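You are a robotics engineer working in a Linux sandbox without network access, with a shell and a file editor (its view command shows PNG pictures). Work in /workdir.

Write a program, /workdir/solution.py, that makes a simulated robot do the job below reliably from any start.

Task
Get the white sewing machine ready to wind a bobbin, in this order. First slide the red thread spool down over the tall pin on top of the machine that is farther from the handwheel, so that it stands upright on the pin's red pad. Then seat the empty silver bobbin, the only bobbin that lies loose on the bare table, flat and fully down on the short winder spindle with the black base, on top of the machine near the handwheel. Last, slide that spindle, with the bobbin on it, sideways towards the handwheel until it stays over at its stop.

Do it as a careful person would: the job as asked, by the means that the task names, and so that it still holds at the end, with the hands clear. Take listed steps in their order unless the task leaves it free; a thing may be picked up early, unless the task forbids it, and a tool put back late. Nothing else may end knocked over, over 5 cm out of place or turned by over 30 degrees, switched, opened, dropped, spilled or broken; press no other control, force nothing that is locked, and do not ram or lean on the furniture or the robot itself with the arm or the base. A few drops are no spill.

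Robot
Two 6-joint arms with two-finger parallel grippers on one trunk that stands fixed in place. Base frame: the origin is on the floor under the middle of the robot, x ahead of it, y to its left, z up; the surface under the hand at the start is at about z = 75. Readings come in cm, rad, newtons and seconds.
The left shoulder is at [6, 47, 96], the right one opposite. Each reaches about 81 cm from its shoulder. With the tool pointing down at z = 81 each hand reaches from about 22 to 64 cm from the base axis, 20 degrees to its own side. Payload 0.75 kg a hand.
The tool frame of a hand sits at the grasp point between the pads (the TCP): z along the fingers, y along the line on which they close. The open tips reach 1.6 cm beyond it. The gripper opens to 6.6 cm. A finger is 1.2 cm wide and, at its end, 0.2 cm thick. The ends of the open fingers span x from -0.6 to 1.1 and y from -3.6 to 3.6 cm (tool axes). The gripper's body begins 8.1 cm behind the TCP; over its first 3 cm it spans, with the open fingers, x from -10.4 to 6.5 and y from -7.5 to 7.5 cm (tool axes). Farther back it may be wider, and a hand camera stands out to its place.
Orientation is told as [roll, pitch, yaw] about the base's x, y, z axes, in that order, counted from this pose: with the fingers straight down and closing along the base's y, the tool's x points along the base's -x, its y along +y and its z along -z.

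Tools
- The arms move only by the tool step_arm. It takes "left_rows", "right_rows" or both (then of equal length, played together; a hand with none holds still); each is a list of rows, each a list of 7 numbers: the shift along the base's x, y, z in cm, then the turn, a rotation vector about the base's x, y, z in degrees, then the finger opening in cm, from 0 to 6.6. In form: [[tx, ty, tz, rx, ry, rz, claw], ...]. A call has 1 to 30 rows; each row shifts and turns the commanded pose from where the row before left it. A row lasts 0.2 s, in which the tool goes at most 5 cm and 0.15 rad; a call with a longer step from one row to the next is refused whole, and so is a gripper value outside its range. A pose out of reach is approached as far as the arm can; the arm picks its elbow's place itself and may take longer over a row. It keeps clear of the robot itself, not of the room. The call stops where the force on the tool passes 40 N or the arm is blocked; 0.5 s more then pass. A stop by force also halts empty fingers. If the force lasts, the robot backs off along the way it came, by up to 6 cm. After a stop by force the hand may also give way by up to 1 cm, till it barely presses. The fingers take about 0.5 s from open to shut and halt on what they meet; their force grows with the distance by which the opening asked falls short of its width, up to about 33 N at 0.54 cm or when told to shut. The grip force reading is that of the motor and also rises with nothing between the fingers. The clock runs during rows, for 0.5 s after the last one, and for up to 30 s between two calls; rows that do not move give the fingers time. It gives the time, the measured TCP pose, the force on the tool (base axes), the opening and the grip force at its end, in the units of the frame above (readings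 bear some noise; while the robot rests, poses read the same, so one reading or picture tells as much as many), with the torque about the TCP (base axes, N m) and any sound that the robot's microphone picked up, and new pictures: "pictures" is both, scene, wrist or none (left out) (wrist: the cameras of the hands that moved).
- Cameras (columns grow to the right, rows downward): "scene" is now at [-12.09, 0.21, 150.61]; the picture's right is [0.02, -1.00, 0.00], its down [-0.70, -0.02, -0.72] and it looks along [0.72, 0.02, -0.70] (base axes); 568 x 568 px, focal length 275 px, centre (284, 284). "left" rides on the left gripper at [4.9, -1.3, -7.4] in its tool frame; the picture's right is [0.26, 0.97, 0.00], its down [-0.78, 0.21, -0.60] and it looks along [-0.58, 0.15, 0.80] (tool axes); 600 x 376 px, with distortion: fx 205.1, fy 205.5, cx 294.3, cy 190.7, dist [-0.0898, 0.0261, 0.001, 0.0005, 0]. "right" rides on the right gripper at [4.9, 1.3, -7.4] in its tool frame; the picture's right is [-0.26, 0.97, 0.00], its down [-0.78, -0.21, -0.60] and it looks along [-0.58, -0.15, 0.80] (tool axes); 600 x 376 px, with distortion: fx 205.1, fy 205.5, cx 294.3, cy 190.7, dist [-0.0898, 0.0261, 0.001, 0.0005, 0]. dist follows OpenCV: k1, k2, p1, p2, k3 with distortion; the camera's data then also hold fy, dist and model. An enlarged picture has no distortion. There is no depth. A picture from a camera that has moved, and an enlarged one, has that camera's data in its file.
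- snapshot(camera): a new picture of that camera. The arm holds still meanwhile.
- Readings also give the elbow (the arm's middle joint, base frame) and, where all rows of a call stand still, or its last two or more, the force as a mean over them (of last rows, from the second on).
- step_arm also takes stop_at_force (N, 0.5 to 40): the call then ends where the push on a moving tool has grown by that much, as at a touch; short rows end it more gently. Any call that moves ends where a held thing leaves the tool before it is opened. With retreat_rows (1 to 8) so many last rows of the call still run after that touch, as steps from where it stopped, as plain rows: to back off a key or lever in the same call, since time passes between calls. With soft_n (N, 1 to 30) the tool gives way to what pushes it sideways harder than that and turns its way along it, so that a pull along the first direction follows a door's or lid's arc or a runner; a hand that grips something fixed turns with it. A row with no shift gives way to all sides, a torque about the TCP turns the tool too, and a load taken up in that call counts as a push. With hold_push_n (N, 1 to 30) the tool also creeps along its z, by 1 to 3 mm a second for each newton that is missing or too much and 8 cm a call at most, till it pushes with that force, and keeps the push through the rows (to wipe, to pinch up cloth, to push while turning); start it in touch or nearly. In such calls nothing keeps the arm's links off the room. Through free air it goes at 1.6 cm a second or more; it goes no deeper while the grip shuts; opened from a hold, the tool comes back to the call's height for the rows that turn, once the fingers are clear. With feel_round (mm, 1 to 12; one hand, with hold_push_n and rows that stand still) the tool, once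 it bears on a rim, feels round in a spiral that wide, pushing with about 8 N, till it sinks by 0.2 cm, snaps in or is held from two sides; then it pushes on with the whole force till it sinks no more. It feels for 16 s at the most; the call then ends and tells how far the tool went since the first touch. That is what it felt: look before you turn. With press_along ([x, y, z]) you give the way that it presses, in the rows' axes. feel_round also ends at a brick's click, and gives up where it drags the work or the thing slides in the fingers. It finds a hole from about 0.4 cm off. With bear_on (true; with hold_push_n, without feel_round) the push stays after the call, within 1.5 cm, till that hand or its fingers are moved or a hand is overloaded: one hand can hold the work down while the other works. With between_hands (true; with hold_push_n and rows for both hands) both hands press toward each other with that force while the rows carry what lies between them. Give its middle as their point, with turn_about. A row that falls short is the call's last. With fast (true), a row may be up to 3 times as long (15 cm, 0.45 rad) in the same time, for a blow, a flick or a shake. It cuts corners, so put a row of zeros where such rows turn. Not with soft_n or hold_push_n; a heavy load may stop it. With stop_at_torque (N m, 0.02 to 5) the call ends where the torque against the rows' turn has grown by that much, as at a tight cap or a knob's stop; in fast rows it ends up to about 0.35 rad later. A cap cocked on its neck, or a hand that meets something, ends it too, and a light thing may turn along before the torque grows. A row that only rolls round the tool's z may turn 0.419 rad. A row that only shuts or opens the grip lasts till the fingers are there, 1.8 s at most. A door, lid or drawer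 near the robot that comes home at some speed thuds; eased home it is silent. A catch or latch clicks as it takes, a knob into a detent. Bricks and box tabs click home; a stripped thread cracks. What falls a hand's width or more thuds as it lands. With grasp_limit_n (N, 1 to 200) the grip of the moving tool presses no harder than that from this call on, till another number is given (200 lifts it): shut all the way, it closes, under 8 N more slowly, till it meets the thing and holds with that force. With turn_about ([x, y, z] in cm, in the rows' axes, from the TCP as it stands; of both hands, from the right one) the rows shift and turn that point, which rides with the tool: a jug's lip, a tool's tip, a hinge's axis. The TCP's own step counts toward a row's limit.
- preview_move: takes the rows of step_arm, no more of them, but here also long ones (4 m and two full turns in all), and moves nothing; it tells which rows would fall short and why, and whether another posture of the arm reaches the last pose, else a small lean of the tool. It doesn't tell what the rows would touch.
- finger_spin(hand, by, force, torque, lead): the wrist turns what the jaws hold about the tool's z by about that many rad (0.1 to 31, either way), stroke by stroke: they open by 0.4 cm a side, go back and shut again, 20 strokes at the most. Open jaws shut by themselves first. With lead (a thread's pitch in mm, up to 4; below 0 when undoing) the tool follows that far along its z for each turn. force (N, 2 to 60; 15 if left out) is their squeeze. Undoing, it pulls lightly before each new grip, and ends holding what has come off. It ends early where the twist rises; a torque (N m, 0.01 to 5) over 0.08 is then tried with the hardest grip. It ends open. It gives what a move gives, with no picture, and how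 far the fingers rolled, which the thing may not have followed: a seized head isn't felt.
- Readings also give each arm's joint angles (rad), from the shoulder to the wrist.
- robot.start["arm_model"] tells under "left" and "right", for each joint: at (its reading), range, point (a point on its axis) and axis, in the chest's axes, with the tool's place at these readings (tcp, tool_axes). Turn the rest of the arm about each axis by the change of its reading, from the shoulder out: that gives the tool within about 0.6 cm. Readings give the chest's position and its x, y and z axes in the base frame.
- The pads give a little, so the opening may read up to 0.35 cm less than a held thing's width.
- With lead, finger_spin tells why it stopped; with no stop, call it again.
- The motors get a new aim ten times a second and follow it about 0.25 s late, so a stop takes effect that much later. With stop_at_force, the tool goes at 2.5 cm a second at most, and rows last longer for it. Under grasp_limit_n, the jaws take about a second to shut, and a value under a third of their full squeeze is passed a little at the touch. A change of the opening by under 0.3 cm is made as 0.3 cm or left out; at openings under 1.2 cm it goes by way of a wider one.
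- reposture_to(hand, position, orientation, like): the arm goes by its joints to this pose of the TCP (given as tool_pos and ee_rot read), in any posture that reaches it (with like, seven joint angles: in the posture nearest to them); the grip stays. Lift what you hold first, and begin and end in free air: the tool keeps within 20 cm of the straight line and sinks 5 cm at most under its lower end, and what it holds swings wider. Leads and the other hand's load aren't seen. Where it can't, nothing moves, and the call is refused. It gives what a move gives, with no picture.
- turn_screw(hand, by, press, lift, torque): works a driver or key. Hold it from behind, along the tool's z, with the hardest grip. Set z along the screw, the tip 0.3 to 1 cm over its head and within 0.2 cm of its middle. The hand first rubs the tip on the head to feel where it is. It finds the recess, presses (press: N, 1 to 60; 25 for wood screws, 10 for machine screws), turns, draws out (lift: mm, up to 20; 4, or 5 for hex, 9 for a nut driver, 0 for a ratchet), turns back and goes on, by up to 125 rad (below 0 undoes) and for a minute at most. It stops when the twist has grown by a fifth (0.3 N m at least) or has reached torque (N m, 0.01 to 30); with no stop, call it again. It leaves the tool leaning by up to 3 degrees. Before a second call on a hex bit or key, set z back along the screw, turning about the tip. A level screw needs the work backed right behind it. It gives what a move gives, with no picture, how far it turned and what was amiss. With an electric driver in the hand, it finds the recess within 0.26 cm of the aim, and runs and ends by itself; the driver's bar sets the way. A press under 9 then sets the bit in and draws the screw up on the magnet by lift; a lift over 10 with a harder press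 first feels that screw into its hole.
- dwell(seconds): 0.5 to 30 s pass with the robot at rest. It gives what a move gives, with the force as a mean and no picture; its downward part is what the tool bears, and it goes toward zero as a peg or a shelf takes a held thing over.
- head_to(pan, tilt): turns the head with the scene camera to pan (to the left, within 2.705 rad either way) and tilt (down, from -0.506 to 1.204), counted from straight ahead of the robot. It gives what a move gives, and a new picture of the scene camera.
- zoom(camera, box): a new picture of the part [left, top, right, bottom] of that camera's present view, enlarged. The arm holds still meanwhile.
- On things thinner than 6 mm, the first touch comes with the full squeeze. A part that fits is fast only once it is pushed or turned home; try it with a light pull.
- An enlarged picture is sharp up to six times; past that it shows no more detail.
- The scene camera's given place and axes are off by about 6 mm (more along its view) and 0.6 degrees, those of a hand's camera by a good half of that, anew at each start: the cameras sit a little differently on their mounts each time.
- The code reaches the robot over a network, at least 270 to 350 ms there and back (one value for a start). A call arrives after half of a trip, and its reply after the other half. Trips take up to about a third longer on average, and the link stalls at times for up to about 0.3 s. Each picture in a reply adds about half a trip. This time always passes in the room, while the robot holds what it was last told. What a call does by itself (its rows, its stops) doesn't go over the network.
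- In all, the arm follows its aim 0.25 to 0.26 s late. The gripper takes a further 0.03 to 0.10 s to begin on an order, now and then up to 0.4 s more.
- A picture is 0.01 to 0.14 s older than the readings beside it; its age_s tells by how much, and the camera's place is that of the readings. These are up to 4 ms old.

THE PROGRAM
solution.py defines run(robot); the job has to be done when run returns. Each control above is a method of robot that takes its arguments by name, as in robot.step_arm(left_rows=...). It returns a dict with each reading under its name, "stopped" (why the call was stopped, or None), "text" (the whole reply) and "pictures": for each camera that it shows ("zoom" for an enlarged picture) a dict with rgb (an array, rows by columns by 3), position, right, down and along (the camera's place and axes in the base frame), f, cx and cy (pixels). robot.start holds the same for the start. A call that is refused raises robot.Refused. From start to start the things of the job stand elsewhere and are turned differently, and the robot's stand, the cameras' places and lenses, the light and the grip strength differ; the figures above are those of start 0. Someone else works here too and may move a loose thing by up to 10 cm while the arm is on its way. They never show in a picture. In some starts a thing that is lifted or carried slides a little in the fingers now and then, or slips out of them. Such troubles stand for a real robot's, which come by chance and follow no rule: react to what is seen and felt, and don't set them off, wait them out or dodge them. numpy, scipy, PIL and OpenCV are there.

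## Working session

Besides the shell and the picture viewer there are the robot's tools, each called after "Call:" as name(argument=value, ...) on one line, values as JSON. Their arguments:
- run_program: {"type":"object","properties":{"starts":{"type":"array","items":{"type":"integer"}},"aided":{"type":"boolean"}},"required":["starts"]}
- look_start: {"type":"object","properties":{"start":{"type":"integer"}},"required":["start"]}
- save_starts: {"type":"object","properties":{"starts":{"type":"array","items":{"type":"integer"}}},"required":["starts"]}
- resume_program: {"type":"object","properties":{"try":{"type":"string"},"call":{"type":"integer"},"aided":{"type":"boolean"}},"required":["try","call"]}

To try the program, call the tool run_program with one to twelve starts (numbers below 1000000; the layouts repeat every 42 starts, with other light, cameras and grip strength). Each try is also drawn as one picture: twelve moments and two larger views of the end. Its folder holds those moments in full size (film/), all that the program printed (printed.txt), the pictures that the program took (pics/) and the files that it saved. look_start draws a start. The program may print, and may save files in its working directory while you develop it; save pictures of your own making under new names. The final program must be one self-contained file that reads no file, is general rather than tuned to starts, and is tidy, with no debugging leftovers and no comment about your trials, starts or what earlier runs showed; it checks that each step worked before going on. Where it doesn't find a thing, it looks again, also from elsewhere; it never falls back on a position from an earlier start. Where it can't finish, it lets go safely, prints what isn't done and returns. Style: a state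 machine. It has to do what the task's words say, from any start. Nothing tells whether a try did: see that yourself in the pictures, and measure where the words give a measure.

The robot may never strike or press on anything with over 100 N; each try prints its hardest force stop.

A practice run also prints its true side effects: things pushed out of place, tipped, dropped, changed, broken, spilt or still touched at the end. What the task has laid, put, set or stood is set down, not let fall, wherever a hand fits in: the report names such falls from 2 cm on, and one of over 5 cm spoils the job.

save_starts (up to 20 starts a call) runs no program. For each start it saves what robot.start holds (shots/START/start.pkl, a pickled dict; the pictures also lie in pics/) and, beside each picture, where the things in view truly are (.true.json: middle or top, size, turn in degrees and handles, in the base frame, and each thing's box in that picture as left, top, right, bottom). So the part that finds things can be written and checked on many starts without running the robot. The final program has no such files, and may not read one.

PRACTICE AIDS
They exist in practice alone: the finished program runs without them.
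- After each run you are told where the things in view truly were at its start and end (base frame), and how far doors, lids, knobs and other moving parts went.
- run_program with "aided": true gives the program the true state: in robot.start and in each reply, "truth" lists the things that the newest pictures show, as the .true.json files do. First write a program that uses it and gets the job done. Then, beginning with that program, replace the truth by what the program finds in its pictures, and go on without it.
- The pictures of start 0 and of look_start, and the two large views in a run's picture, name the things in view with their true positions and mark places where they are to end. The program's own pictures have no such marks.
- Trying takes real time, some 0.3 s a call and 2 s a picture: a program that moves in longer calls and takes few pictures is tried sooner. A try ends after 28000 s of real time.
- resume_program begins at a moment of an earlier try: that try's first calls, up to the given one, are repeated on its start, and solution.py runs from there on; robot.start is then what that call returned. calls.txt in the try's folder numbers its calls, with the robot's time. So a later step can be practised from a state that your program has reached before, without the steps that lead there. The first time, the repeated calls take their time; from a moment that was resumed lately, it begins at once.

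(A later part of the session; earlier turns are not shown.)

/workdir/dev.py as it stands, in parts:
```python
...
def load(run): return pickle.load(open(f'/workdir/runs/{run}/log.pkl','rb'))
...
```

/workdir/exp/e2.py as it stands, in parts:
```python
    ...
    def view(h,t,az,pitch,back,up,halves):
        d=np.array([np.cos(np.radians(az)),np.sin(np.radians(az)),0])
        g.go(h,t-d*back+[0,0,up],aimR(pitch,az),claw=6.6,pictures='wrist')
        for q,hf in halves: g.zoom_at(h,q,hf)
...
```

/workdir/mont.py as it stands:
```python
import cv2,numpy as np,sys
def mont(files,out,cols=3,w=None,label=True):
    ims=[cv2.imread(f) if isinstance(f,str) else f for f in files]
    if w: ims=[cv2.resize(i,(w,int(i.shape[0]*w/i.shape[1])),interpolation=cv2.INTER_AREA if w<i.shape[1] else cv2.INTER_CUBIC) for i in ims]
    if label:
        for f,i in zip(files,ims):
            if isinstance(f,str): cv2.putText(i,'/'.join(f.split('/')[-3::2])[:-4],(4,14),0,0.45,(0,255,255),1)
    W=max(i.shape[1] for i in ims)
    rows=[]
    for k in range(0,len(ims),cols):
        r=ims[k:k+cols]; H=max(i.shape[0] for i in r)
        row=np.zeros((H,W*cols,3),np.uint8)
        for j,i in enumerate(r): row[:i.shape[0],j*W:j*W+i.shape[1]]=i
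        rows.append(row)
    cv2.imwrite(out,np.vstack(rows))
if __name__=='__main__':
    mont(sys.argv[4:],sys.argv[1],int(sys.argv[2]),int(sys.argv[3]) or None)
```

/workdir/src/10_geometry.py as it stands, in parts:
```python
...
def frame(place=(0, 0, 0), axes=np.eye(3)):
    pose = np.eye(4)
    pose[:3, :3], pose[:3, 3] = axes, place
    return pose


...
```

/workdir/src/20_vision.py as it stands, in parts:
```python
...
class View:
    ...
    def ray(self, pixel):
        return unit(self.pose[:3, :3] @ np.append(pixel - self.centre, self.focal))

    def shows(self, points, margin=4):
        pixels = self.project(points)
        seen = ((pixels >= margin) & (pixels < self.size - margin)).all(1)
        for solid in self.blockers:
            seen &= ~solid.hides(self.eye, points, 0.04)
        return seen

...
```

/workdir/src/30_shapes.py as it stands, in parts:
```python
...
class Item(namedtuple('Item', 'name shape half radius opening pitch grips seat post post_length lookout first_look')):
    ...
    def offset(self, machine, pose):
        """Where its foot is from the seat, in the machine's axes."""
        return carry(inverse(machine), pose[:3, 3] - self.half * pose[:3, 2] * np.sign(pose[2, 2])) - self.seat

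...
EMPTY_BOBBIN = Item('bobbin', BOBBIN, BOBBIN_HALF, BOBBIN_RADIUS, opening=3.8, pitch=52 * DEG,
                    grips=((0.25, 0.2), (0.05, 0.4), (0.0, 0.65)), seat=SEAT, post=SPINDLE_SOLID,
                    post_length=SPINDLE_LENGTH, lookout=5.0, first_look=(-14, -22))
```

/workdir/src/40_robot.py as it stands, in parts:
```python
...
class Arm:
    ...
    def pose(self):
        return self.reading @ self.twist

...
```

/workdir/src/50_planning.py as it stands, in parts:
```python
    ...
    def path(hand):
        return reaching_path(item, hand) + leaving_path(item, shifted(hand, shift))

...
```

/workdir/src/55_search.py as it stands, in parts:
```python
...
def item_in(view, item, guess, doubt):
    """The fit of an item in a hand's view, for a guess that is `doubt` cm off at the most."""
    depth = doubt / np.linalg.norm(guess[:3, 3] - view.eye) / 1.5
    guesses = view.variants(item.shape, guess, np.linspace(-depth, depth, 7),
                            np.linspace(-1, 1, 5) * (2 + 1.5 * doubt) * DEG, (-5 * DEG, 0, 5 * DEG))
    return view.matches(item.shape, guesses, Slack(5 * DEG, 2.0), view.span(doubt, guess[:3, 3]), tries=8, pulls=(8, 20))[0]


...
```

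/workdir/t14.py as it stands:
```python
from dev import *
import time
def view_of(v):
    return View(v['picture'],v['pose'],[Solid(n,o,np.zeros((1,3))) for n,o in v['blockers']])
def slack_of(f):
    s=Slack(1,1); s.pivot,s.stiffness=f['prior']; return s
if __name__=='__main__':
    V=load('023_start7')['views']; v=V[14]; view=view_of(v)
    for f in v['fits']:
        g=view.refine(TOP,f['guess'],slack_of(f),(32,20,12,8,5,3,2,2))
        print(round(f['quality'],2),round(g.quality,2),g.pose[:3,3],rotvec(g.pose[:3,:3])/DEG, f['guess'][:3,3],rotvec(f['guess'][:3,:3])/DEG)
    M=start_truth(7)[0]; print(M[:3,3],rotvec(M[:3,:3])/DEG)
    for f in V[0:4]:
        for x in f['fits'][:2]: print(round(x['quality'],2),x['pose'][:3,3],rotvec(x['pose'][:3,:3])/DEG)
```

View /workdir/runs/029_start1/film.png

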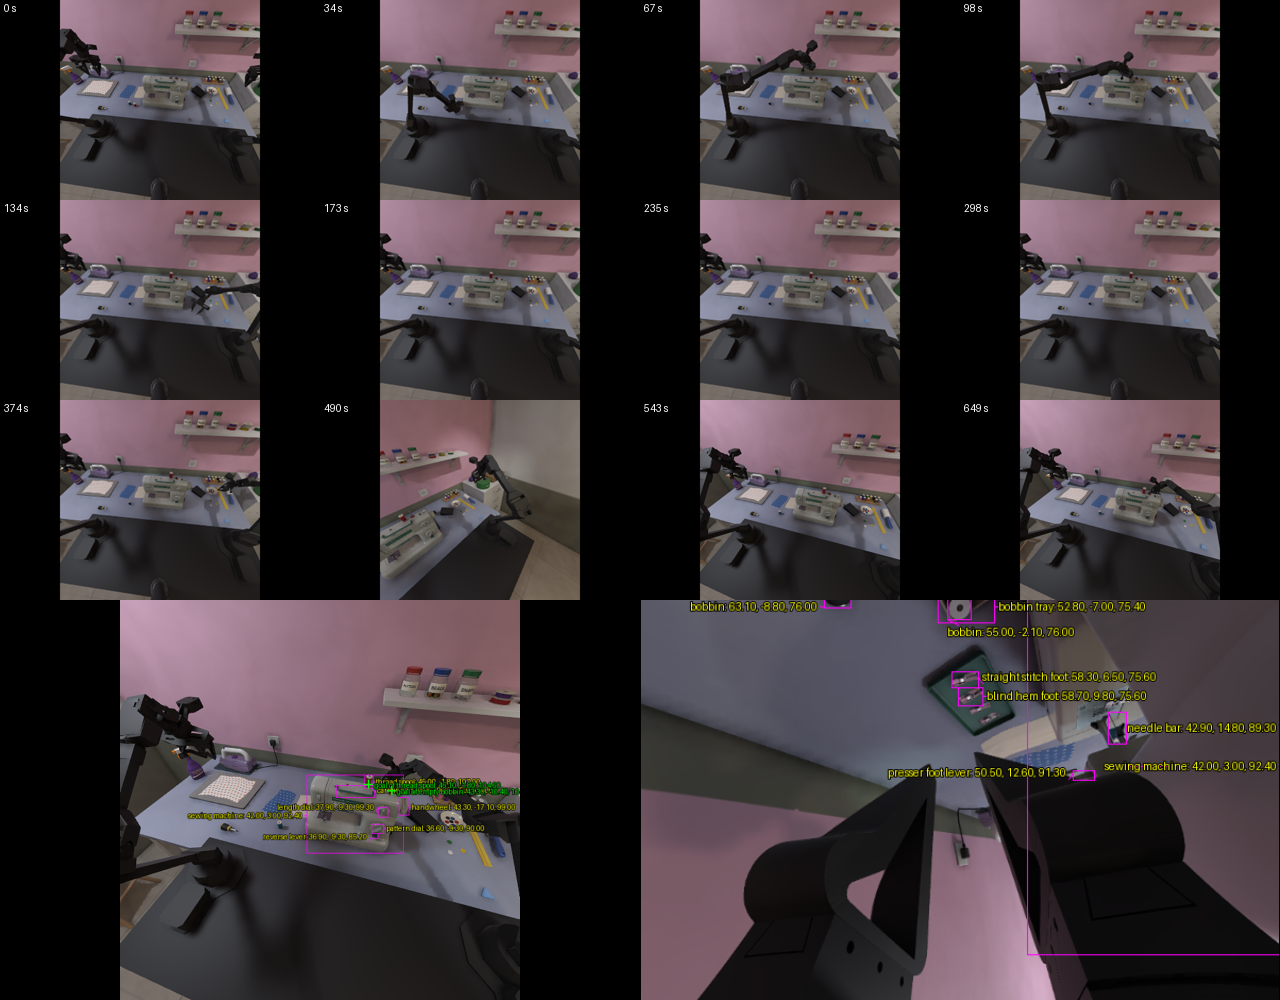

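```bash
cd /workdir && cat t16.py t18.py; python3 - <<'EOF'
from dev import *
L=load('029_start1')
print(' '.join(f'{e[2][:4]}{e[0]}' for e in L['events'])[:900])
for i,v in enumerate(L['views']):
    st=[e for e in L['events'] if e[1]<=i][-1]
    if st[3]!='bobbin' or not v['fits'] or st[2] in('inspect',): continue
    f=max(v['fits'],key=lambda f:f['quality'])
    if v['call']<150: print(i,v['call'],st[2],len(v['fits']),round(f['quality'],2),f['pose'][:3,3].round(1),{str(k):round(float(x),2) for k,x in f['support'].items()})
EOF
```

```text
import sys
from dev import *
run=sys.argv[1]; a,b=int(sys.argv[2]),int(sys.argv[3])
L=load(run)
sel=[i for i,v in enumerate(L['views']) if a<=v['call']<=b]
print(sel)
for i in sel:
    v=L['views'][i]; print(i,v['call'],[round(f['quality'],2) for f in v['fits']][:14])
cols=int(sys.argv[4]) if len(sys.argv)>4 else 3
V=L['views']; ims=[]
for i in sel:
    v=V[i]; im=np.clip(v['picture']['rgb'][:,:,::-1]*1.5,0,255).astype(np.uint8).copy()
    F=v['fits']
    if F:
        groups={}
        for f in F: groups.setdefault(tuple(sorted(set(f['support'])&{'pad','face','finger'})),[]).append(f)
        for g,col in zip(groups.values(),[(0,255,0),(0,255,255),(255,255,0),(255,0,255)]):
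            f=max(g,key=lambda f:f['quality'])
            for p in f['pixels']: cv2.circle(im,tuple((p*16).astype(int).tolist()),20,col,-1,cv2.LINE_AA,4)
            print('   ',i,round(f['quality'],2),len(f['pixels']),{k:round(float(x),2) for k,x in f['support'].items()})
    cv2.putText(im,f"{i} c{v['call']}",(4,20),0,0.7,(0,255,255),2); ims.append(im)
mont(ims,'/workdir/view/a.png',cols,1500//cols)
import sys
from dev import *
# gamma-lifted views of calls a..b with the best fit
run=sys.argv[1]; cols=int(sys.argv[2]); calls=[int(c) for c in sys.argv[3:]]
V=load(run)['views']; ims=[]
for i,v in enumerate(V):
    if v['call'] not in calls: continue
    im=np.clip(255*(v['picture']['rgb'][:,:,::-1]/255.)**0.6,0,255).astype(np.uint8).copy()
    if v['fits']:
        f=max(v['fits'],key=lambda f:f['quality'])
        for p in f['pixels'][::2]: cv2.circle(im,tuple((p*16).astype(int).tolist()),16,(0,255,0),-1,cv2.LINE_AA,4)
        cv2.putText(im,f"{i} c{v['call']} {f['quality']:.2f}",(4,20),0,0.7,(0,255,255),2)
        print(i,v['call'],round(f['quality'],2),{str(k):round(float(x),2) for k,x in f['support'].items()})
    ims.append(im)
mont(ims,'/workdir/view/a.png',cols,1500//cols)
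surv0 insp5 find6 appr8 gras10 carr23 thre28 lowe45 rele54 insp58 find60 appr62 gras63 reco67 rele67 insp69 find71 appr78 gras79 reco80 insp80 find82 appr84 gras85 reco86 insp86 find88 appr90 gras91 reco92 insp92 find94 appr96 gras97 reco98 insp98 find100 appr102 gras103 reco104 insp104 find106 appr108 gras109 reco111 insp111 find113 appr115 gras116 reco117 insp117 find119 appr121 gras122 reco123 insp123 find125 appr127 gras128 reco129 insp129 find131 appr133 gras134 reco135 insp135 find137 appr139 gras140 reco141 insp141 find143 appr149 gras150 reco151 insp151 find153 appr159 gras160 reco161 insp161 find163 appr165 gras166 reco167 insp167 find169 appr174 gras175 reco176 insp176 find178 appr180 gras181 reco182 insp182 find184 appr187 gras188 reco189 insp189 find191 appr200 gras201 reco202 insp202 find204 appr225 gras226 reco227 insp227 find229 appr257 gras259 carr276 reco278 carr278 reco
27 61 find 9 0.85 [ 25.2 -21.7  75.5] {'rim': 0.82, 'face': 0.88, 'hole': 0.83}
28 62 find 9 0.38 [ 23.1 -20.4  77.4] {'face': 0.45, 'rim': 0.44, 'neck': 0.31, 'thread': 0.31, 'hole': 0.19}
29 64 grasp 32 0.77 [ 25.6 -21.9  76.2] {'rim': 0.78, 'face': 0.7, 'hole': 0.96}
30 65 grasp 32 0.78 [ 26.2 -22.1  76.1] {'rim': 0.68, 'face': 0.78, 'hole': 0.99}
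31 67 grasp 32 0.33 [ 26.7 -20.9  74.3] {'rim': 0.39, 'face': 0.38, 'hole': 0.02, 'hub': 0.32}
33 72 find 9 0.36 [ 35.4 -32.3  75.6] {'rim': 0.48, 'face': 0.41, 'hole': 0.0}
34 74 find 9 0.45 [ 35.1 -23.4  75.6] {'rim': 0.54, 'face': 0.5, 'hole': 0.12}
35 76 find 9 0.31 [ 36.6 -19.8  75.6] {'rim': 0.44, 'face': 0.34, 'hole': 0.0}
36 77 find 9 0.61 [ 45.  -49.8  75.5] {'rim': 0.57, 'face': 0.72, 'hole': 0.39, 'hub': 0.2}
37 78 find 9 0.43 [ 58.4 -48.7  77.4] {'face': 0.54, 'rim': 0.44, 'neck': 0.68, 'thread': 0.28, 'hole': 0.1}
38 80 grasp 32 0.5 [ 47.3 -51.3  75.2] {'rim': 0.29, 'face': 0.71, 'hole': 0.26}
40 83 find 9 0.63 [ 42.5 -44.   75.5] {'rim': 0.6, 'face': 0.72, 'hole': 0.37}
41 84 find 9 0.38 [ 58.4 -48.6  77.4] {'face': 0.48, 'rim': 0.39, 'neck': 0.51, 'thread': 0.27, 'hole': 0.09}
42 86 grasp 32 0.52 [ 44.8 -45.2  75.2] {'rim': 0.39, 'face': 0.71, 'hole': 0.19}
44 89 find 9 0.56 [ 44.9 -49.8  75.5] {'rim': 0.47, 'face': 0.68, 'hole': 0.35, 'hub': 0.53}
45 90 find 9 0.41 [ 43.4 -44.4  77.4] {'face': 0.41, 'rim': 0.54, 'neck': 0.32, 'thread': 0.43, 'hole': 0.02}
46 92 grasp 32 0.51 [ 48.4 -49.9  73.1] {'rim': 0.64, 'face': 0.51, 'hole': 0.25}
48 95 find 9 0.59 [ 42.5 -44.   75.5] {'rim': 0.51, 'face': 0.71, 'hole': 0.39}
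49 96 find 9 0.4 [ 39.6 -41.5  77.4] {'face': 0.51, 'rim': 0.37, 'neck': 0.23, 'thread': 0.35, 'hole': 0.28}
50 98 grasp 32 0.51 [ 45.5 -43.8  73.2] {'rim': 0.56, 'face': 0.59, 'hole': 0.16}
52 101 find 9 0.52 [ 44.9 -49.8  75.5] {'rim': 0.4, 'face': 0.64, 'hole': 0.4, 'hub': 0.03}
53 102 find 9 0.34 [ 52.8 -36.2  77.4] {'face': 0.35, 'rim': 0.41, 'neck': 0.36, 'thread': 0.35, 'hole': 0.04}
54 104 grasp 32 0.52 [ 50.7 -45.3  74.1] {'rim': 0.59, 'face': 0.59, 'hole': 0.18}
56 107 find 9 0.65 [ 45.  -49.8  75.5] {'rim': 0.6, 'face': 0.77, 'hole': 0.44, 'hub': 0.12}
57 108 find 9 0.76 [ 79.4 -45.6  77.4] {'face': 0.56, 'rim': 0.81, 'neck': 0.98, 'thread': 0.93, 'hole': 0.86}
58 110 grasp 32 0.56 [ 62.7 -48.5  76.5] {'rim': 0.45, 'face': 0.7, 'hole': 0.35}
59 111 grasp 32 0.49 [ 62.3 -49.5  75.8] {'rim': 0.42, 'face': 0.67, 'hole': 0.11}
61 114 find 9 0.59 [ 62.2 -51.   75.6] {'rim': 0.72, 'face': 0.61, 'hole': 0.3, 'hub': 0.45}
62 115 find 9 0.38 [ 59.8 -51.8  77.4] {'face': 0.42, 'rim': 0.43, 'neck': 0.38, 'thread': 0.37, 'hole': 0.02}
63 117 grasp 32 0.42 [ 50.6 -51.3  77.3] {'rim': 0.42, 'face': 0.47, 'hole': 0.28}
65 120 find 9 0.58 [ 64.  -47.2  75.6] {'rim': 0.59, 'face': 0.66, 'hole': 0.32, 'hub': 0.35}
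66 121 find 9 0.75 [ 79.4 -45.6  77.4] {'face': 0.58, 'rim': 0.79, 'neck': 0.98, 'thread': 0.86, 'hole': 0.89}
67 123 grasp 32 0.44 [ 63.2 -47.9  73.9] {'rim': 0.42, 'face': 0.48, 'hole': 0.36}
69 126 find 9 0.59 [ 62.2 -51.   75.6] {'rim': 0.71, 'face': 0.62, 'hole': 0.32, 'hub': 0.21}
70 127 find 9 0.75 [ 79.4 -45.6  77.4] {'face': 0.56, 'rim': 0.82, 'neck': 0.97, 'thread': 0.88, 'hole': 0.88}
71 129 grasp 32 0.52 [ 60.1 -52.   76.2] {'rim': 0.54, 'face': 0.61, 'hole': 0.24}
73 132 find 9 0.62 [ 62.2 -51.   75.6] {'rim': 0.72, 'face': 0.66, 'hole': 0.4, 'hub': 0.25}
74 133 find 9 0.76 [ 79.4 -45.6  77.4] {'face': 0.55, 'rim': 0.84, 'neck': 0.97, 'thread': 0.9, 'hole': 0.87}
75 135 grasp 32 0.5 [ 59.1 -48.8  74.7] {'rim': 0.46, 'face': 0.6, 'hole': 0.25}
77 138 find 9 0.59 [ 62.2 -51.   75.6] {'rim': 0.67, 'face': 0.61, 'hole': 0.4, 'hub': 0.58}
78 139 find 9 0.75 [ 79.4 -45.6  77.4] {'face': 0.56, 'rim': 0.76, 'neck': 0.98, 'thread': 0.92, 'hole': 0.9}
79 141 grasp 32 0.57 [ 60.4 -46.1  74.3] {'rim': 0.57, 'face': 0.67, 'hole': 0.25}
81 144 find 9 0.59 [ 62.2 -51.   75.6] {'rim': 0.7, 'face': 0.62, 'hole': 0.3, 'hub': 0.51}
82 146 find 9 0.61 [ 56.3 -49.7  75.4] {'rim': 0.68, 'face': 0.74, 'hole': 0.07}
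83 148 find 9 0.59 [ 44.9 -49.8  75.5] {'rim': 0.53, 'face': 0.65, 'hole': 0.5, 'hub': 0.63}
84 149 find 9 0.75 [ 79.4 -45.6  77.4] {'face': 0.58, 'rim': 0.78, 'neck': 0.98, 'thread': 0.86, 'hole': 0.88}
```

```bash
cd /workdir && python3 t18.py 029_start1 3 61 65 67 72 74 76 && grep -n "" runs/029_start1/calls.txt | sed -n 70,80p | cut -c1-200
```

```text
27 61 0.85 {'rim': 0.82, 'face': 0.88, 'hole': 0.83}
30 65 0.78 {'rim': 0.68, 'face': 0.78, 'hole': 0.99}
31 67 0.33 {'rim': 0.39, 'face': 0.38, 'hole': 0.02, 'hub': 0.32}
33 72 0.36 {'rim': 0.48, 'face': 0.41, 'hole': 0.0}
34 74 0.45 {'rim': 0.54, 'face': 0.5, 'hole': 0.12}
35 76 0.31 {'rim': 0.44, 'face': 0.34, 'hole': 0.0}
70:70 144.0 s step_arm
71:71 144.4 s zoom
72:72 145.8 s zoom
73:73 150.5 s step_arm
74:74 150.8 s zoom
75:75 155.3 s step_arm
76:76 155.7 s zoom
77:77 156.2 s zoom
78:78 156.9 s zoom
79:79 163.7 s step_arm
80:80 164.1 s zoom
```

View /workdir/view/a.png

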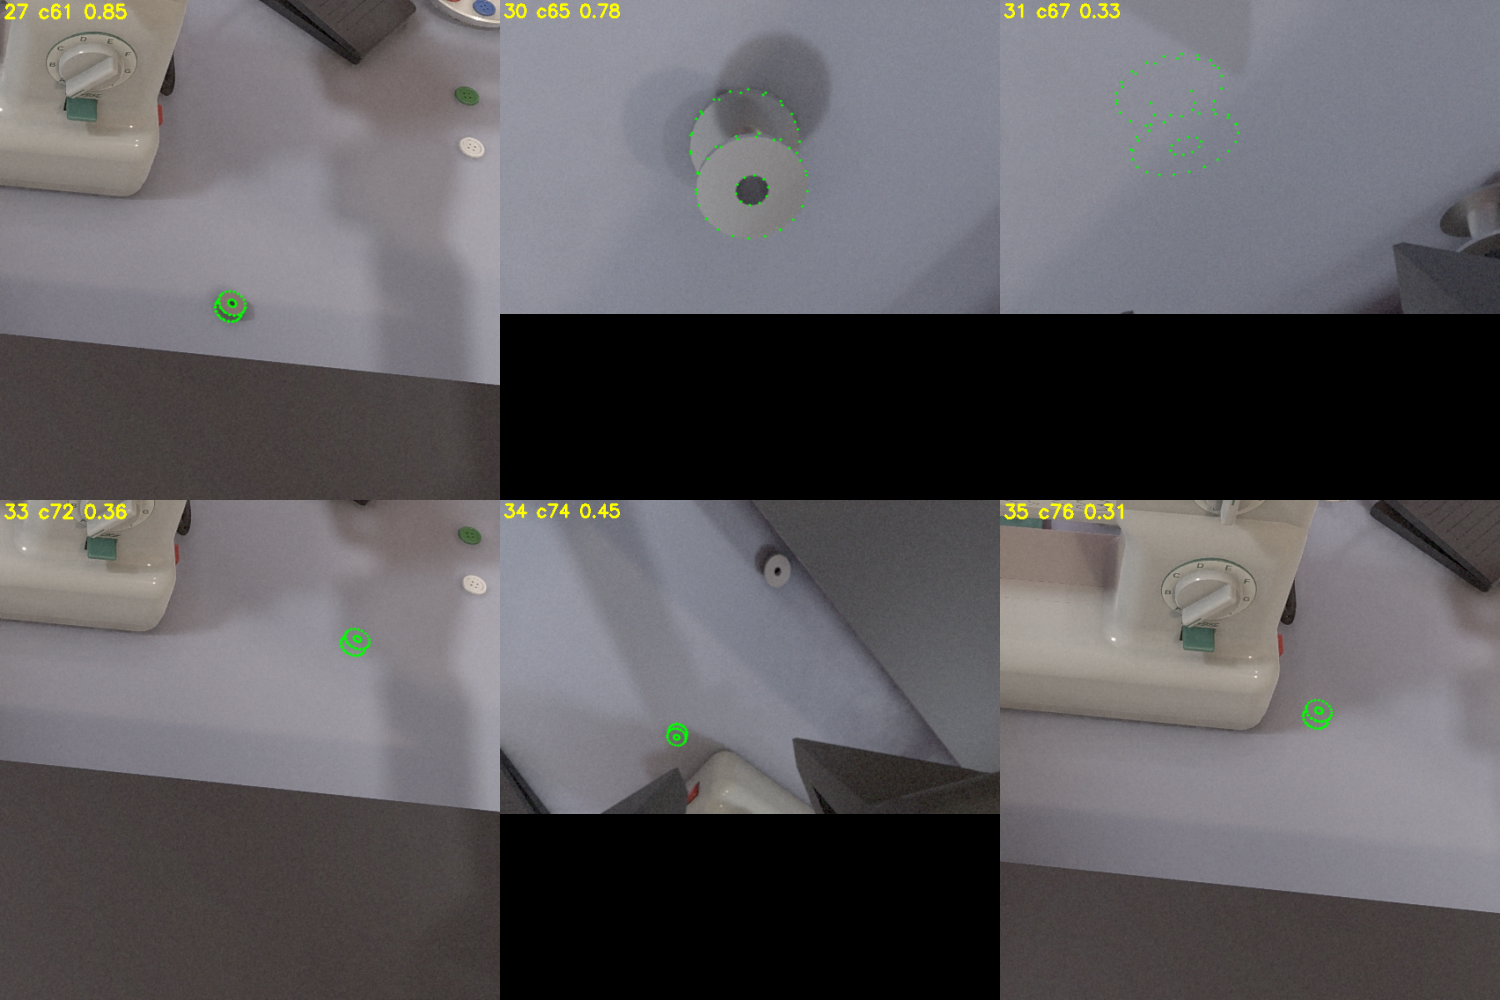

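```bash
cd /workdir && python3 - <<'EOF'
from t14 import *
L=load('029_start1'); v=L['views'][34]; view=view_of(v)
print('eye',view.eye,'along',view.pose[:3,2],'f',view.focal,view.size)
for f in v['fits']: print(round(f['quality'],2),f['guess'][:3,3].round(1),f['pose'][:3,3].round(1),len(f['pixels']),f['pixels'].mean(0).round() if len(f['pixels']) else None)
px=np.array([277*view.size[0]/500,70*view.size[0]/500]); r=view.ray(px); p=view.eye+r*(75.6-view.eye[2])/r[2]; print('bobbin at',p, 'dist',np.linalg.norm(p-view.eye), 'shows',view.shows(p[None]))
fit=item_in(view,EMPTY_BOBBIN,frame(p),3.0); print(fit.quality,fit.pose[:3,3],fit.pose[:3,2],fit.support)
view.blockers=[]
fit=item_in(view,EMPTY_BOBBIN,frame(p),3.0); print(fit.quality,fit.pose[:3,3],fit.pose[:3,2],fit.support)
for i,v in enumerate(L['views']):
    if 225<=v['call']<=280 and v['fits']:
        st=[e for e in L['events'] if e[1]<=i][-1]
        f=max(v['fits'],key=lambda f:f['quality'])
        if f['quality']>0.5: print(i,v['call'],st[2],len(v['fits']),round(f['quality'],2),f['pose'][:3,3].round(1),{str(k):round(float(x),2) for k,x in f['support'].items()})
EOF
python3 - <<'EOF'
import os,sys
sys.path.insert(0,'/workdir'); os.chdir('/workdir')
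from dev import *
H=[];G=[]
for run in sorted(os.listdir('runs')):
    if run[:3] not in('027','028','029') or run=='029_start1': continue
    L=load(run); ev=L['events']
    for i,v in enumerate(L['views']):
        st=[e for e in ev if e[1]<=i][-1]
        if st[3]!='bobbin' or not v['fits']: continue
        f=max(v['fits'],key=lambda f:f['quality']); s=f['support']
        if 'thread' in s or f['pose'][2,3]>90 or f['quality']<0.45: continue
        row=(run[4:],v['call'],round(f['quality'],2),*(round(float(s.get(k,-1)),2) for k in('face','rim','hole','hub')))
        if st[2]=='find': H.append(row)
        if st[2]=='grasp' and v['fits'][0]['prior'][0] is None: G.append(row)
for n,A in(('head',H),('hand',G)):
    a=np.array([r[2:] for r in A]); print(n,len(A),'min',a.min(0),'p10',np.percentile(a,10,axis=0),'med',np.median(a,0))
    for r in sorted(A,key=lambda r:r[2])[:5]+sorted(A,key=lambda r:r[5])[:4]: print('  ',*r)
EOF
```

```text
eye [ 18.044 -29.123 108.202] along [ 0.521  0.427 -0.739] f 377.8 [600 377]
0.0 [ 17.3 -29.   75.6] [ 17.3 -29.   75.6] 0 None
0.0 [ 17.5 -24.5  75.6] [ 17.5 -24.5  75.6] 11 [322.  99.]
0.0 [15.6 -6.7 75.6] [15.6 -6.7 75.6] 0 None
0.36 [ 23.4 -34.   75.6] [ 23.5 -34.   75.5] 116 [165.  63.]
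0.45 [ 35.  -23.2  75.6] [ 35.1 -23.4  75.6] 121 [213. 280.]
0.0 [29.  -8.8 75.6] [29.  -8.8 75.6] 0 None
0.32 [ 31.4 -33.6  75.6] [ 31.4 -33.7  75.6] 118 [122. 171.]
0.0 [ 37.7 -13.6  75.6] [ 37.7 -13.6  75.6] 0 None
0.0 [ 37.8 -13.8  75.6] [ 37.8 -13.8  75.6] 0 None
bobbin at [ 17.396 -24.419  75.6  ] dist 32.94633904604703 shows [False]
0.0 [ 17.419 -24.398  75.623] [ 0.023 -0.086  0.996] {}
0.9273422741519133 [ 17.438 -24.374  75.524] [ 0.005 -0.102  0.995] {np.str_('face'): np.float64(0.9734461376619434), np.str_('rim'): np.float64(0.9729056415657944), np.str_('hole'): np.float64(0.7026224343642932)}
134 225 find 9 0.74 [ 79.4 -45.6  77.5] {'face': 0.57, 'rim': 0.77, 'neck': 0.98, 'thread': 0.88, 'hole': 0.88}
136 229 inspect 32 0.79 [ 45.1  -1.4 104. ] {'spindle': 0.94, 'stop': 0.84, 'pin': 0.59, 'point': 0.77, 'pad': 0.82, 'tip': 0.91, 'base': 0.9}
137 230 find 9 0.54 [ 62.3 -51.1  75.6] {'rim': 0.67, 'face': 0.56, 'hole': 0.33, 'hub': 0.06}
138 232 find 9 0.5 [ 58.2 -47.1  75.4] {'rim': 0.59, 'face': 0.59, 'hole': 0.08}
139 234 find 9 0.57 [ 45.  -49.9  75.5] {'rim': 0.46, 'face': 0.69, 'hole': 0.41, 'hub': 0.22}
140 236 find 9 0.52 [ 63.2 -51.2  75.5] {'rim': 0.58, 'face': 0.56, 'hole': 0.29, 'hub': 0.42}
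142 238 find 9 0.63 [ 45.7 -50.   75.5] {'rim': 0.6, 'face': 0.75, 'hole': 0.33}
143 239 find 9 0.53 [ 48.4 -66.3  75.5] {'rim': 0.57, 'face': 0.61, 'hole': 0.24, 'hub': 0.11}
151 249 find 9 0.58 [ 56.  -50.   75.4] {'rim': 0.65, 'face': 0.7, 'hole': 0.07}
153 255 find 9 0.56 [ 61.5 -10.3  75.5] {'rim': 0.66, 'face': 0.51, 'hole': 0.52}
155 260 grasp 32 0.61 [61.6 -8.7 74.9] {'rim': 0.54, 'face': 0.58, 'hole': 0.87, 'hub': 0.45}
156 261 grasp 32 0.82 [62.5 -9.  76. ] {'rim': 0.77, 'face': 0.82, 'hole': 0.99, 'hub': 0.25}
157 264 grasp 32 0.83 [62.  -8.2 76.3] {'rim': 0.8, 'face': 0.83, 'hole': 0.99, 'hub': 0.27}
158 270 grasp 32 0.72 [61.9 -8.1 76.3] {'rim': 0.58, 'face': 0.81, 'hole': 0.94, 'hub': 0.21}
159 273 grasp 32 0.74 [61.7 -8.  76.3] {'rim': 0.61, 'face': 0.83, 'hole': 0.94, 'hub': 0.28}
160 275 grasp 12 0.71 [61.8 -7.9 76.4] {'rim': 0.53, 'face': 0.82, 'hole': 0.92, 'hub': 0.26}
161 277 carry 12 0.73 [61.8 -8.  81.4] {'rim': 0.57, 'face': 0.83, 'hole': 0.93, 'hub': 0.41}
head 43 min [ 0.45  0.43  0.37  0.63 -1.  ] p10 [ 0.822  0.864  0.722  0.76  -1.   ] med [ 0.88  0.93  0.84  0.86 -1.  ]
   start3 141 0.45 0.43 0.37 0.63 0.76
   start21 63 0.48 0.9 0.67 0.99 -1.0
   start26 77 0.75 0.75 0.75 0.72 -1.0
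   start28 62 0.77 0.83 0.69 0.76 -1.0
   start109 63 0.82 0.86 0.8 0.76 -1.0
   start3 141 0.45 0.43 0.37 0.63 0.76
   start26 77 0.75 0.75 0.75 0.72 -1.0
   start15 64 0.84 0.93 0.73 0.76 -1.0
   start28 62 0.77 0.83 0.69 0.76 -1.0
hand 187 min [ 0.72  0.65  0.63  0.75 -1.  ] p10 [ 0.8    0.73   0.756  0.93  -1.   ] med [0.85 0.81 0.87 0.98 0.79]
   start26 80 0.72 0.77 0.63 0.75 0.62
   start26 81 0.73 0.67 0.74 0.96 0.51
   start102 92 0.75 0.65 0.82 0.96 0.61
   start4 70 0.76 0.73 0.68 0.99 -1.0
   start109 66 0.76 0.74 0.68 0.97 -1.0
   start26 80 0.72 0.77 0.63 0.75 0.62
   start39 122 0.85 0.8 0.91 0.85 0.91
   start13 94 0.85 0.85 0.83 0.85 0.95
   start39 128 0.85 0.79 0.9 0.86 0.96
```

```bash
cd /workdir && python3 - <<'EOF'
import os
from dev import *
L=load('029_start1')
for k in range(273,281):
    n,kw,r=L['log'][k]
    if n=='step_arm': print(k+1,r['right_tool_pos'],r['right_finger_gap'],r['right_gripper_force'],r['stopped'],r.get('heard'))
print('moves')
for run in sorted(os.listdir('runs')):
    if run[:3] not in('026','027','028','029') or run=='029_start1': continue
    L=load(run); ev=L['events']; last={}
    for j,e in enumerate(ev):
        if e[2]=='approach' and ev[j-1][2]=='find':
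            v=L['views'][e[1]-2]; f=max(v['fits'],key=lambda f:f['quality']); p=f['pose'][:3,3]
            if e[3] in last: print(run,e[3],last[e[3]][:2].round(1),'->',p[:2].round(1),round(float(np.linalg.norm((p-last[e[3]])[:2])),1),round(f['quality'],2), 'carried' if carried else '')
            last[e[3]]=p; carried=False
        if e[2] in('carry','set_down'): carried=True
EOF
python3 t18.py 029_start3 4 7 10 13 16 19 21 72 73 74; python3 - <<'EOF'
import os,sys
sys.path.insert(0,'/workdir'); os.chdir('/workdir')
from dev import *
L=load('029_start3')
for i,v in enumerate(L['views']):
    if v['call']<80 and v['fits']:
        st=[e for e in L['events'] if e[1]<=i][-1]
        f=max(v['fits'],key=lambda f:f['quality'])
        if f['quality']>0.45 and st[2] in('find','grasp'): print(i,v['call'],st[2],len(v['fits']),round(f['quality'],2),f['pose'][:3,3].round(1))
EOF
```

```text
274 [61.91, -7.98, 77.92] 2.16 33.3 None None
276 [61.92, -7.98, 82.91] 2.16 33.3 None None
278 [56.64, -7.94, 96.15] 3.15 0.0 stopped in row 8 (right hand): the force on the tool passed its limit at 40 N (the readings are from after the stop); the commanded pose is now the measured one thud, thud
moves
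026_start3 red spool [34.9 32.1] -> [36.4 29.4] 3.1 0.52 
026_start4 red spool [26.9 17.4] -> [26.9 18. ] 0.6 0.75 
026_start4 red spool [26.9 18. ] -> [27.6 19.1] 1.3 0.77 carried
026_start4 red spool [27.6 19.1] -> [27.6 19.1] 0.0 0.77 
026_start4 red spool [27.6 19.1] -> [28.3 20.2] 1.3 0.75 carried
026_start8 red spool [29.3 33.7] -> [29.1  2.9] 30.9 0.75 carried
026_start8 red spool [29.1  2.9] -> [29.7  2.8] 0.6 0.76 carried
026_start8 red spool [29.7  2.8] -> [30.4  2.7] 0.7 0.71 carried
027_start26 red spool [29.9 27. ] -> [30. 27.] 0.0 0.73 
027_start36 bobbin [ 34.  -12.3] -> [ 27.7 -17.9] 8.5 0.91 
027_start39 bobbin [ 52.9 -11. ] -> [ 58.  -16.2] 7.3 0.83 
027_start39 bobbin [ 58.  -16.2] -> [40.8 17.6] 37.9 0.85 carried
028_start102 bobbin [ 38.6 -27.2] -> [ 34.5 -23.9] 5.3 0.93 
028_start104 red spool [33.5 40.5] -> [33.5 40.5] 0.1 0.78 
028_start104 red spool [33.5 40.5] -> [33.2 40.5] 0.3 0.73 
028_start114 bobbin [ 42.5 -24. ] -> [ 58.2 -23.4] 15.6 0.83 carried
029_start10 bobbin [ 33.1 -21.6] -> [ 32.1 -12.4] 9.2 0.89 
029_start11 red spool [31.3 43.7] -> [31.3 43.7] 0.0 0.76 
029_start11 bobbin [ 39.7 -14. ] -> [ 33.6 -14.4] 6.1 0.92 
029_start13 red spool [36.9 40.3] -> [36.9 40.3] 0.0 0.73 
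029_start13 red spool [36.9 40.3] -> [34.2 40.7] 2.7 0.52 
029_start2 red spool [34.2 43.2] -> [34.2 43.2] 0.0 0.76 
029_start2 red spool [34.2 43.2] -> [34.  40.8] 2.4 0.53 
029_start3 red spool [34.9 32.1] -> [34.9 32.1] 0.0 0.71 
029_start3 red spool [34.9 32.1] -> [34.9 31.7] 0.4 0.72 
029_start3 bobbin [ 37.8 -25.5] -> [ 38.7 -30.8] 5.4 0.91 
5 7 0.69 {'rim': 0.64, 'hole': 0.84, 'thread': 0.76, 'neck': 0.98, 'face': 0.58}
7 10 0.64 {'rim': 0.51, 'hole': 0.98, 'thread': 0.68, 'neck': 0.17, 'face': 0.73}
9 13 0.71 {'rim': 0.69, 'hole': 0.82, 'thread': 0.76, 'neck': 0.98, 'face': 0.62}
11 16 0.67 {'rim': 0.56, 'hole': 0.97, 'thread': 0.73, 'neck': 0.28, 'face': 0.7}
13 19 0.71 {'rim': 0.68, 'hole': 0.83, 'thread': 0.78, 'neck': 0.99, 'face': 0.62}
14 21 0.52 {'face': 0.66, 'hole': 0.78, 'thread': 0.14, 'rim': 0.59}
39 72 0.88 {'spindle': 0.84, 'pad': 0.97, 'pin': 0.91, 'stop': 0.76, 'tip': 0.89, 'base': 0.9, 'point': 0.52}
40 74 0.72 {'rim': 0.67, 'hole': 0.78, 'thread': 0.79, 'neck': 0.98, 'face': 0.65}
5 7 find 9 0.69 [34.9 32.1 77.2]
6 8 find 9 0.74 [34.9 32.1 77.2]
7 10 grasp 32 0.64 [38.  31.2 78.4]
9 13 find 9 0.71 [34.9 32.1 77.2]
10 14 find 9 0.75 [34.7 36.8 77.2]
11 16 grasp 32 0.67 [37.9 31.3 78.4]
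13 19 find 9 0.71 [34.9 32.1 77.2]
14 21 find 9 0.52 [35.7 30.7 77.2]
15 23 find 9 0.68 [34.9 32.1 77.2]
16 24 find 9 0.71 [34.9 32.1 77.2]
24 32 find 9 0.63 [ 79.9 -45.3  77.4]
26 35 find 9 0.7 [ 81.  -60.9  77.3]
27 37 find 9 0.49 [36.7 29.3 77.3]
40 74 find 9 0.72 [34.9 31.7 77.2]
41 75 find 9 0.75 [34.6 36.3 77.2]
42 77 grasp 32 0.67 [37.4 30.6 78.5]
43 78 grasp 32 0.65 [37.7 31.  78.3]
```

View /workdir/view/a.png

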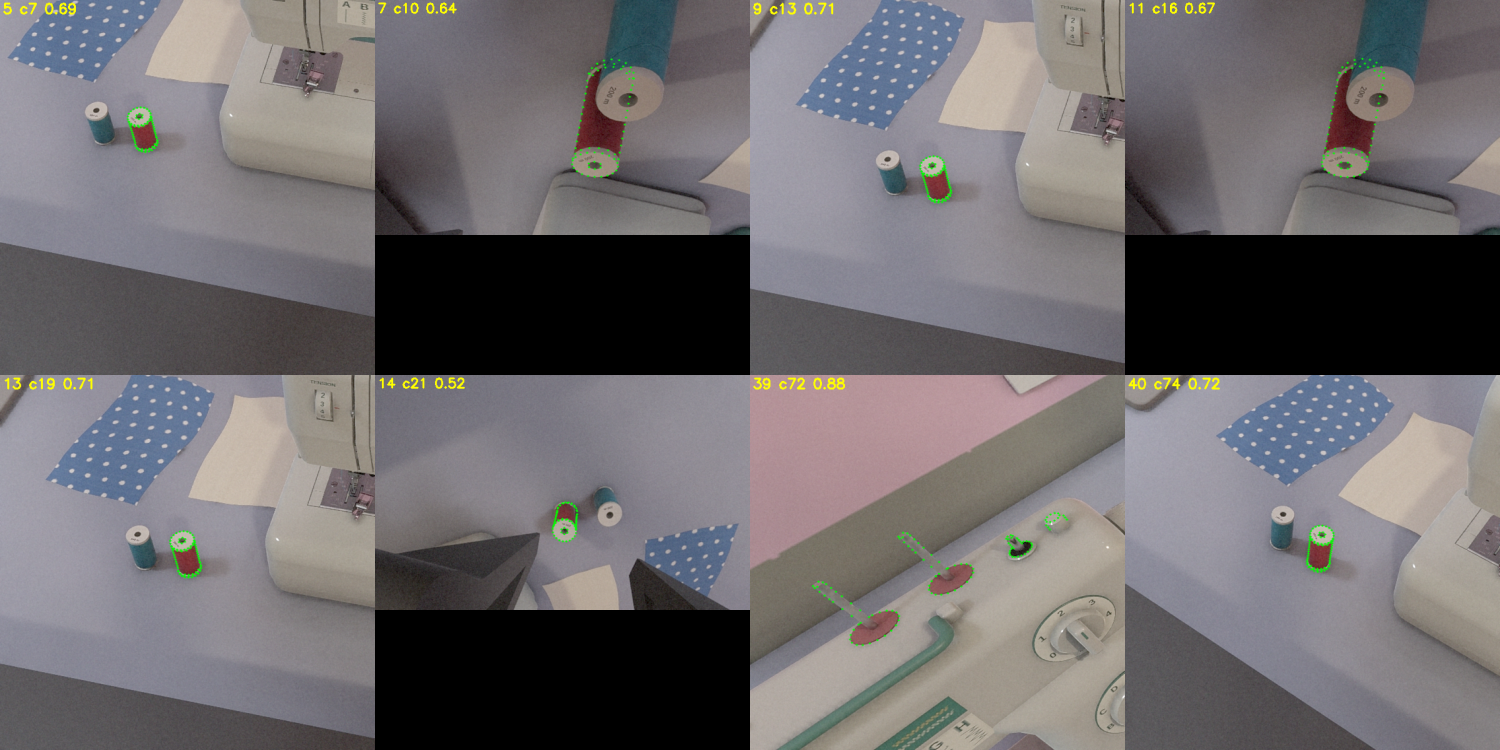

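```bash
cd /workdir && cat > t21.py <<'EOF'
import sys
from dev import *
# views RUN:call ... with best fit
cols=int(sys.argv[1]); ims=[]
for a in sys.argv[2:]:
    run,call=a.split(':'); V=load(run)['views']
    for i,v in enumerate(V):
        if v['call']!=int(call): continue
        im=np.clip(255*(v['picture']['rgb'][:,:,::-1]/255.)**0.6,0,255).astype(np.uint8).copy()
        if v['fits']:
            f=max(v['fits'],key=lambda f:f['quality'])
            for p in f['pixels'][::2]: cv2.circle(im,tuple((p*16).astype(int).tolist()),16,(0,255,0),-1,cv2.LINE_AA,4)
            print(a,round(f['quality'],2),{str(k):round(float(x),2) for k,x in f['support'].items()})
        cv2.putText(im,a,(4,20),0,0.7,(0,255,255),2)
        ims.append(im)
mont(ims,'/workdir/view/a.png',cols,1400//cols)
EOF
python3 t21.py 3 029_start2:10 029_start2:16 029_start11:14 029_start13:13 029_start13:24 027_start26:10 029_start2:166 029_start2:174 029_start2:175 029_start2:205; python3 - <<'EOF'
import os,sys
sys.path.insert(0,'/workdir'); os.chdir('/workdir')
from dev import *
L=load('029_start2')
for k in list(range(163,175))+list(range(194,204)):
    n,kw,r=L['log'][k]
    if n=='step_arm': print(k+1,r['right_tool_pos'],r['right_finger_gap'],r['right_force'],r.get('heard'))
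for v in L['views']:
    if v['call'] in(147,175,205):
        top=max([f for f in v['fits'] if 'pad' in f['support']],key=lambda f:f['quality']); b=max([f for f in v['fits'] if 'pad' not in f['support'] and 'thread' not in f['support']],key=lambda f:f['quality'])
        print(v['call'],round(top['quality'],2),top['pose'][:3,3],round(b['quality'],2),EMPTY_BOBBIN.offset(top['pose'],b['pose']))
EOF
```

```text
029_start2:10 0.62 {'face': 0.66, 'hole': 0.98, 'rim': 0.53, 'neck': 0.0, 'thread': 0.7}
029_start2:16 0.59 {'face': 0.59, 'hole': 0.98, 'rim': 0.51, 'neck': 0.0, 'thread': 0.72}
029_start11:14 0.62 {'neck': 0.35, 'rim': 0.49, 'hole': 0.9, 'thread': 0.69, 'face': 0.64}
029_start13:13 0.52 {'hole': 0.92, 'thread': 0.53, 'rim': 0.43, 'face': 0.59, 'neck': 0.0}
029_start13:24 0.48 {'hole': 0.93, 'thread': 0.49, 'rim': 0.25, 'face': 0.62, 'neck': 0.01}
029_start2:166 0.75 {'hub': 0.97, 'rim': 0.79, 'face': 0.73, 'hole': 0.59}
165 [43.62, -1.24, 108.03] 1.88 [0.1, -0.2, 0.1] None
167 [43.6, -1.3, 108.08] 1.88 [-4.9, -0.5, -1.4] None
168 [43.6, -1.31, 108.13] 1.88 [-2.8, 2.9, 0.6] None
169 [43.6, -1.41, 108.19] 1.88 [-2.2, 5.0, -0.8] None
170 [43.61, -1.42, 108.23] 1.88 [10.3, 14.8, -0.4] None
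171 [43.68, -1.81, 108.17] 1.88 [8.3, 8.7, 1.1] click
172 [43.68, -1.81, 108.13] 1.85 [8.2, 4.8, 4.8] None
173 [43.7, -1.85, 107.98] 2.97 [1.7, 2.9, 0.9] None
174 [43.98, -3.98, 110.59] 2.97 [5.8, 4.1, -3.7] None
175 [44.25, -6.07, 115.64] 2.97 [1.0, 1.8, -5.8] None
195 [43.59, -1.17, 108.09] 1.88 [9.1, 6.9, 1.0] None
197 [43.6, -1.22, 108.26] 1.88 [-2.2, 0.9, -8.2] None
198 [43.59, -1.21, 108.33] 1.88 [8.1, 8.4, -3.6] None
199 [43.59, -1.24, 108.36] 1.88 [16.8, 18.6, 2.0] None
200 [43.57, -1.49, 108.36] 1.88 [10.3, 12.1, 0.5] None
201 [43.65, -1.91, 108.28] 1.88 [14.6, 12.0, 3.2] click
202 [43.61, -1.94, 108.25] 1.88 [-2.4, -0.5, -2.0] None
203 [43.67, -2.0, 108.29] 2.97 [-3.9, -2.5, -1.7] None
204 [43.79, -4.02, 110.73] 2.97 [2.4, 2.2, -8.1] None
```

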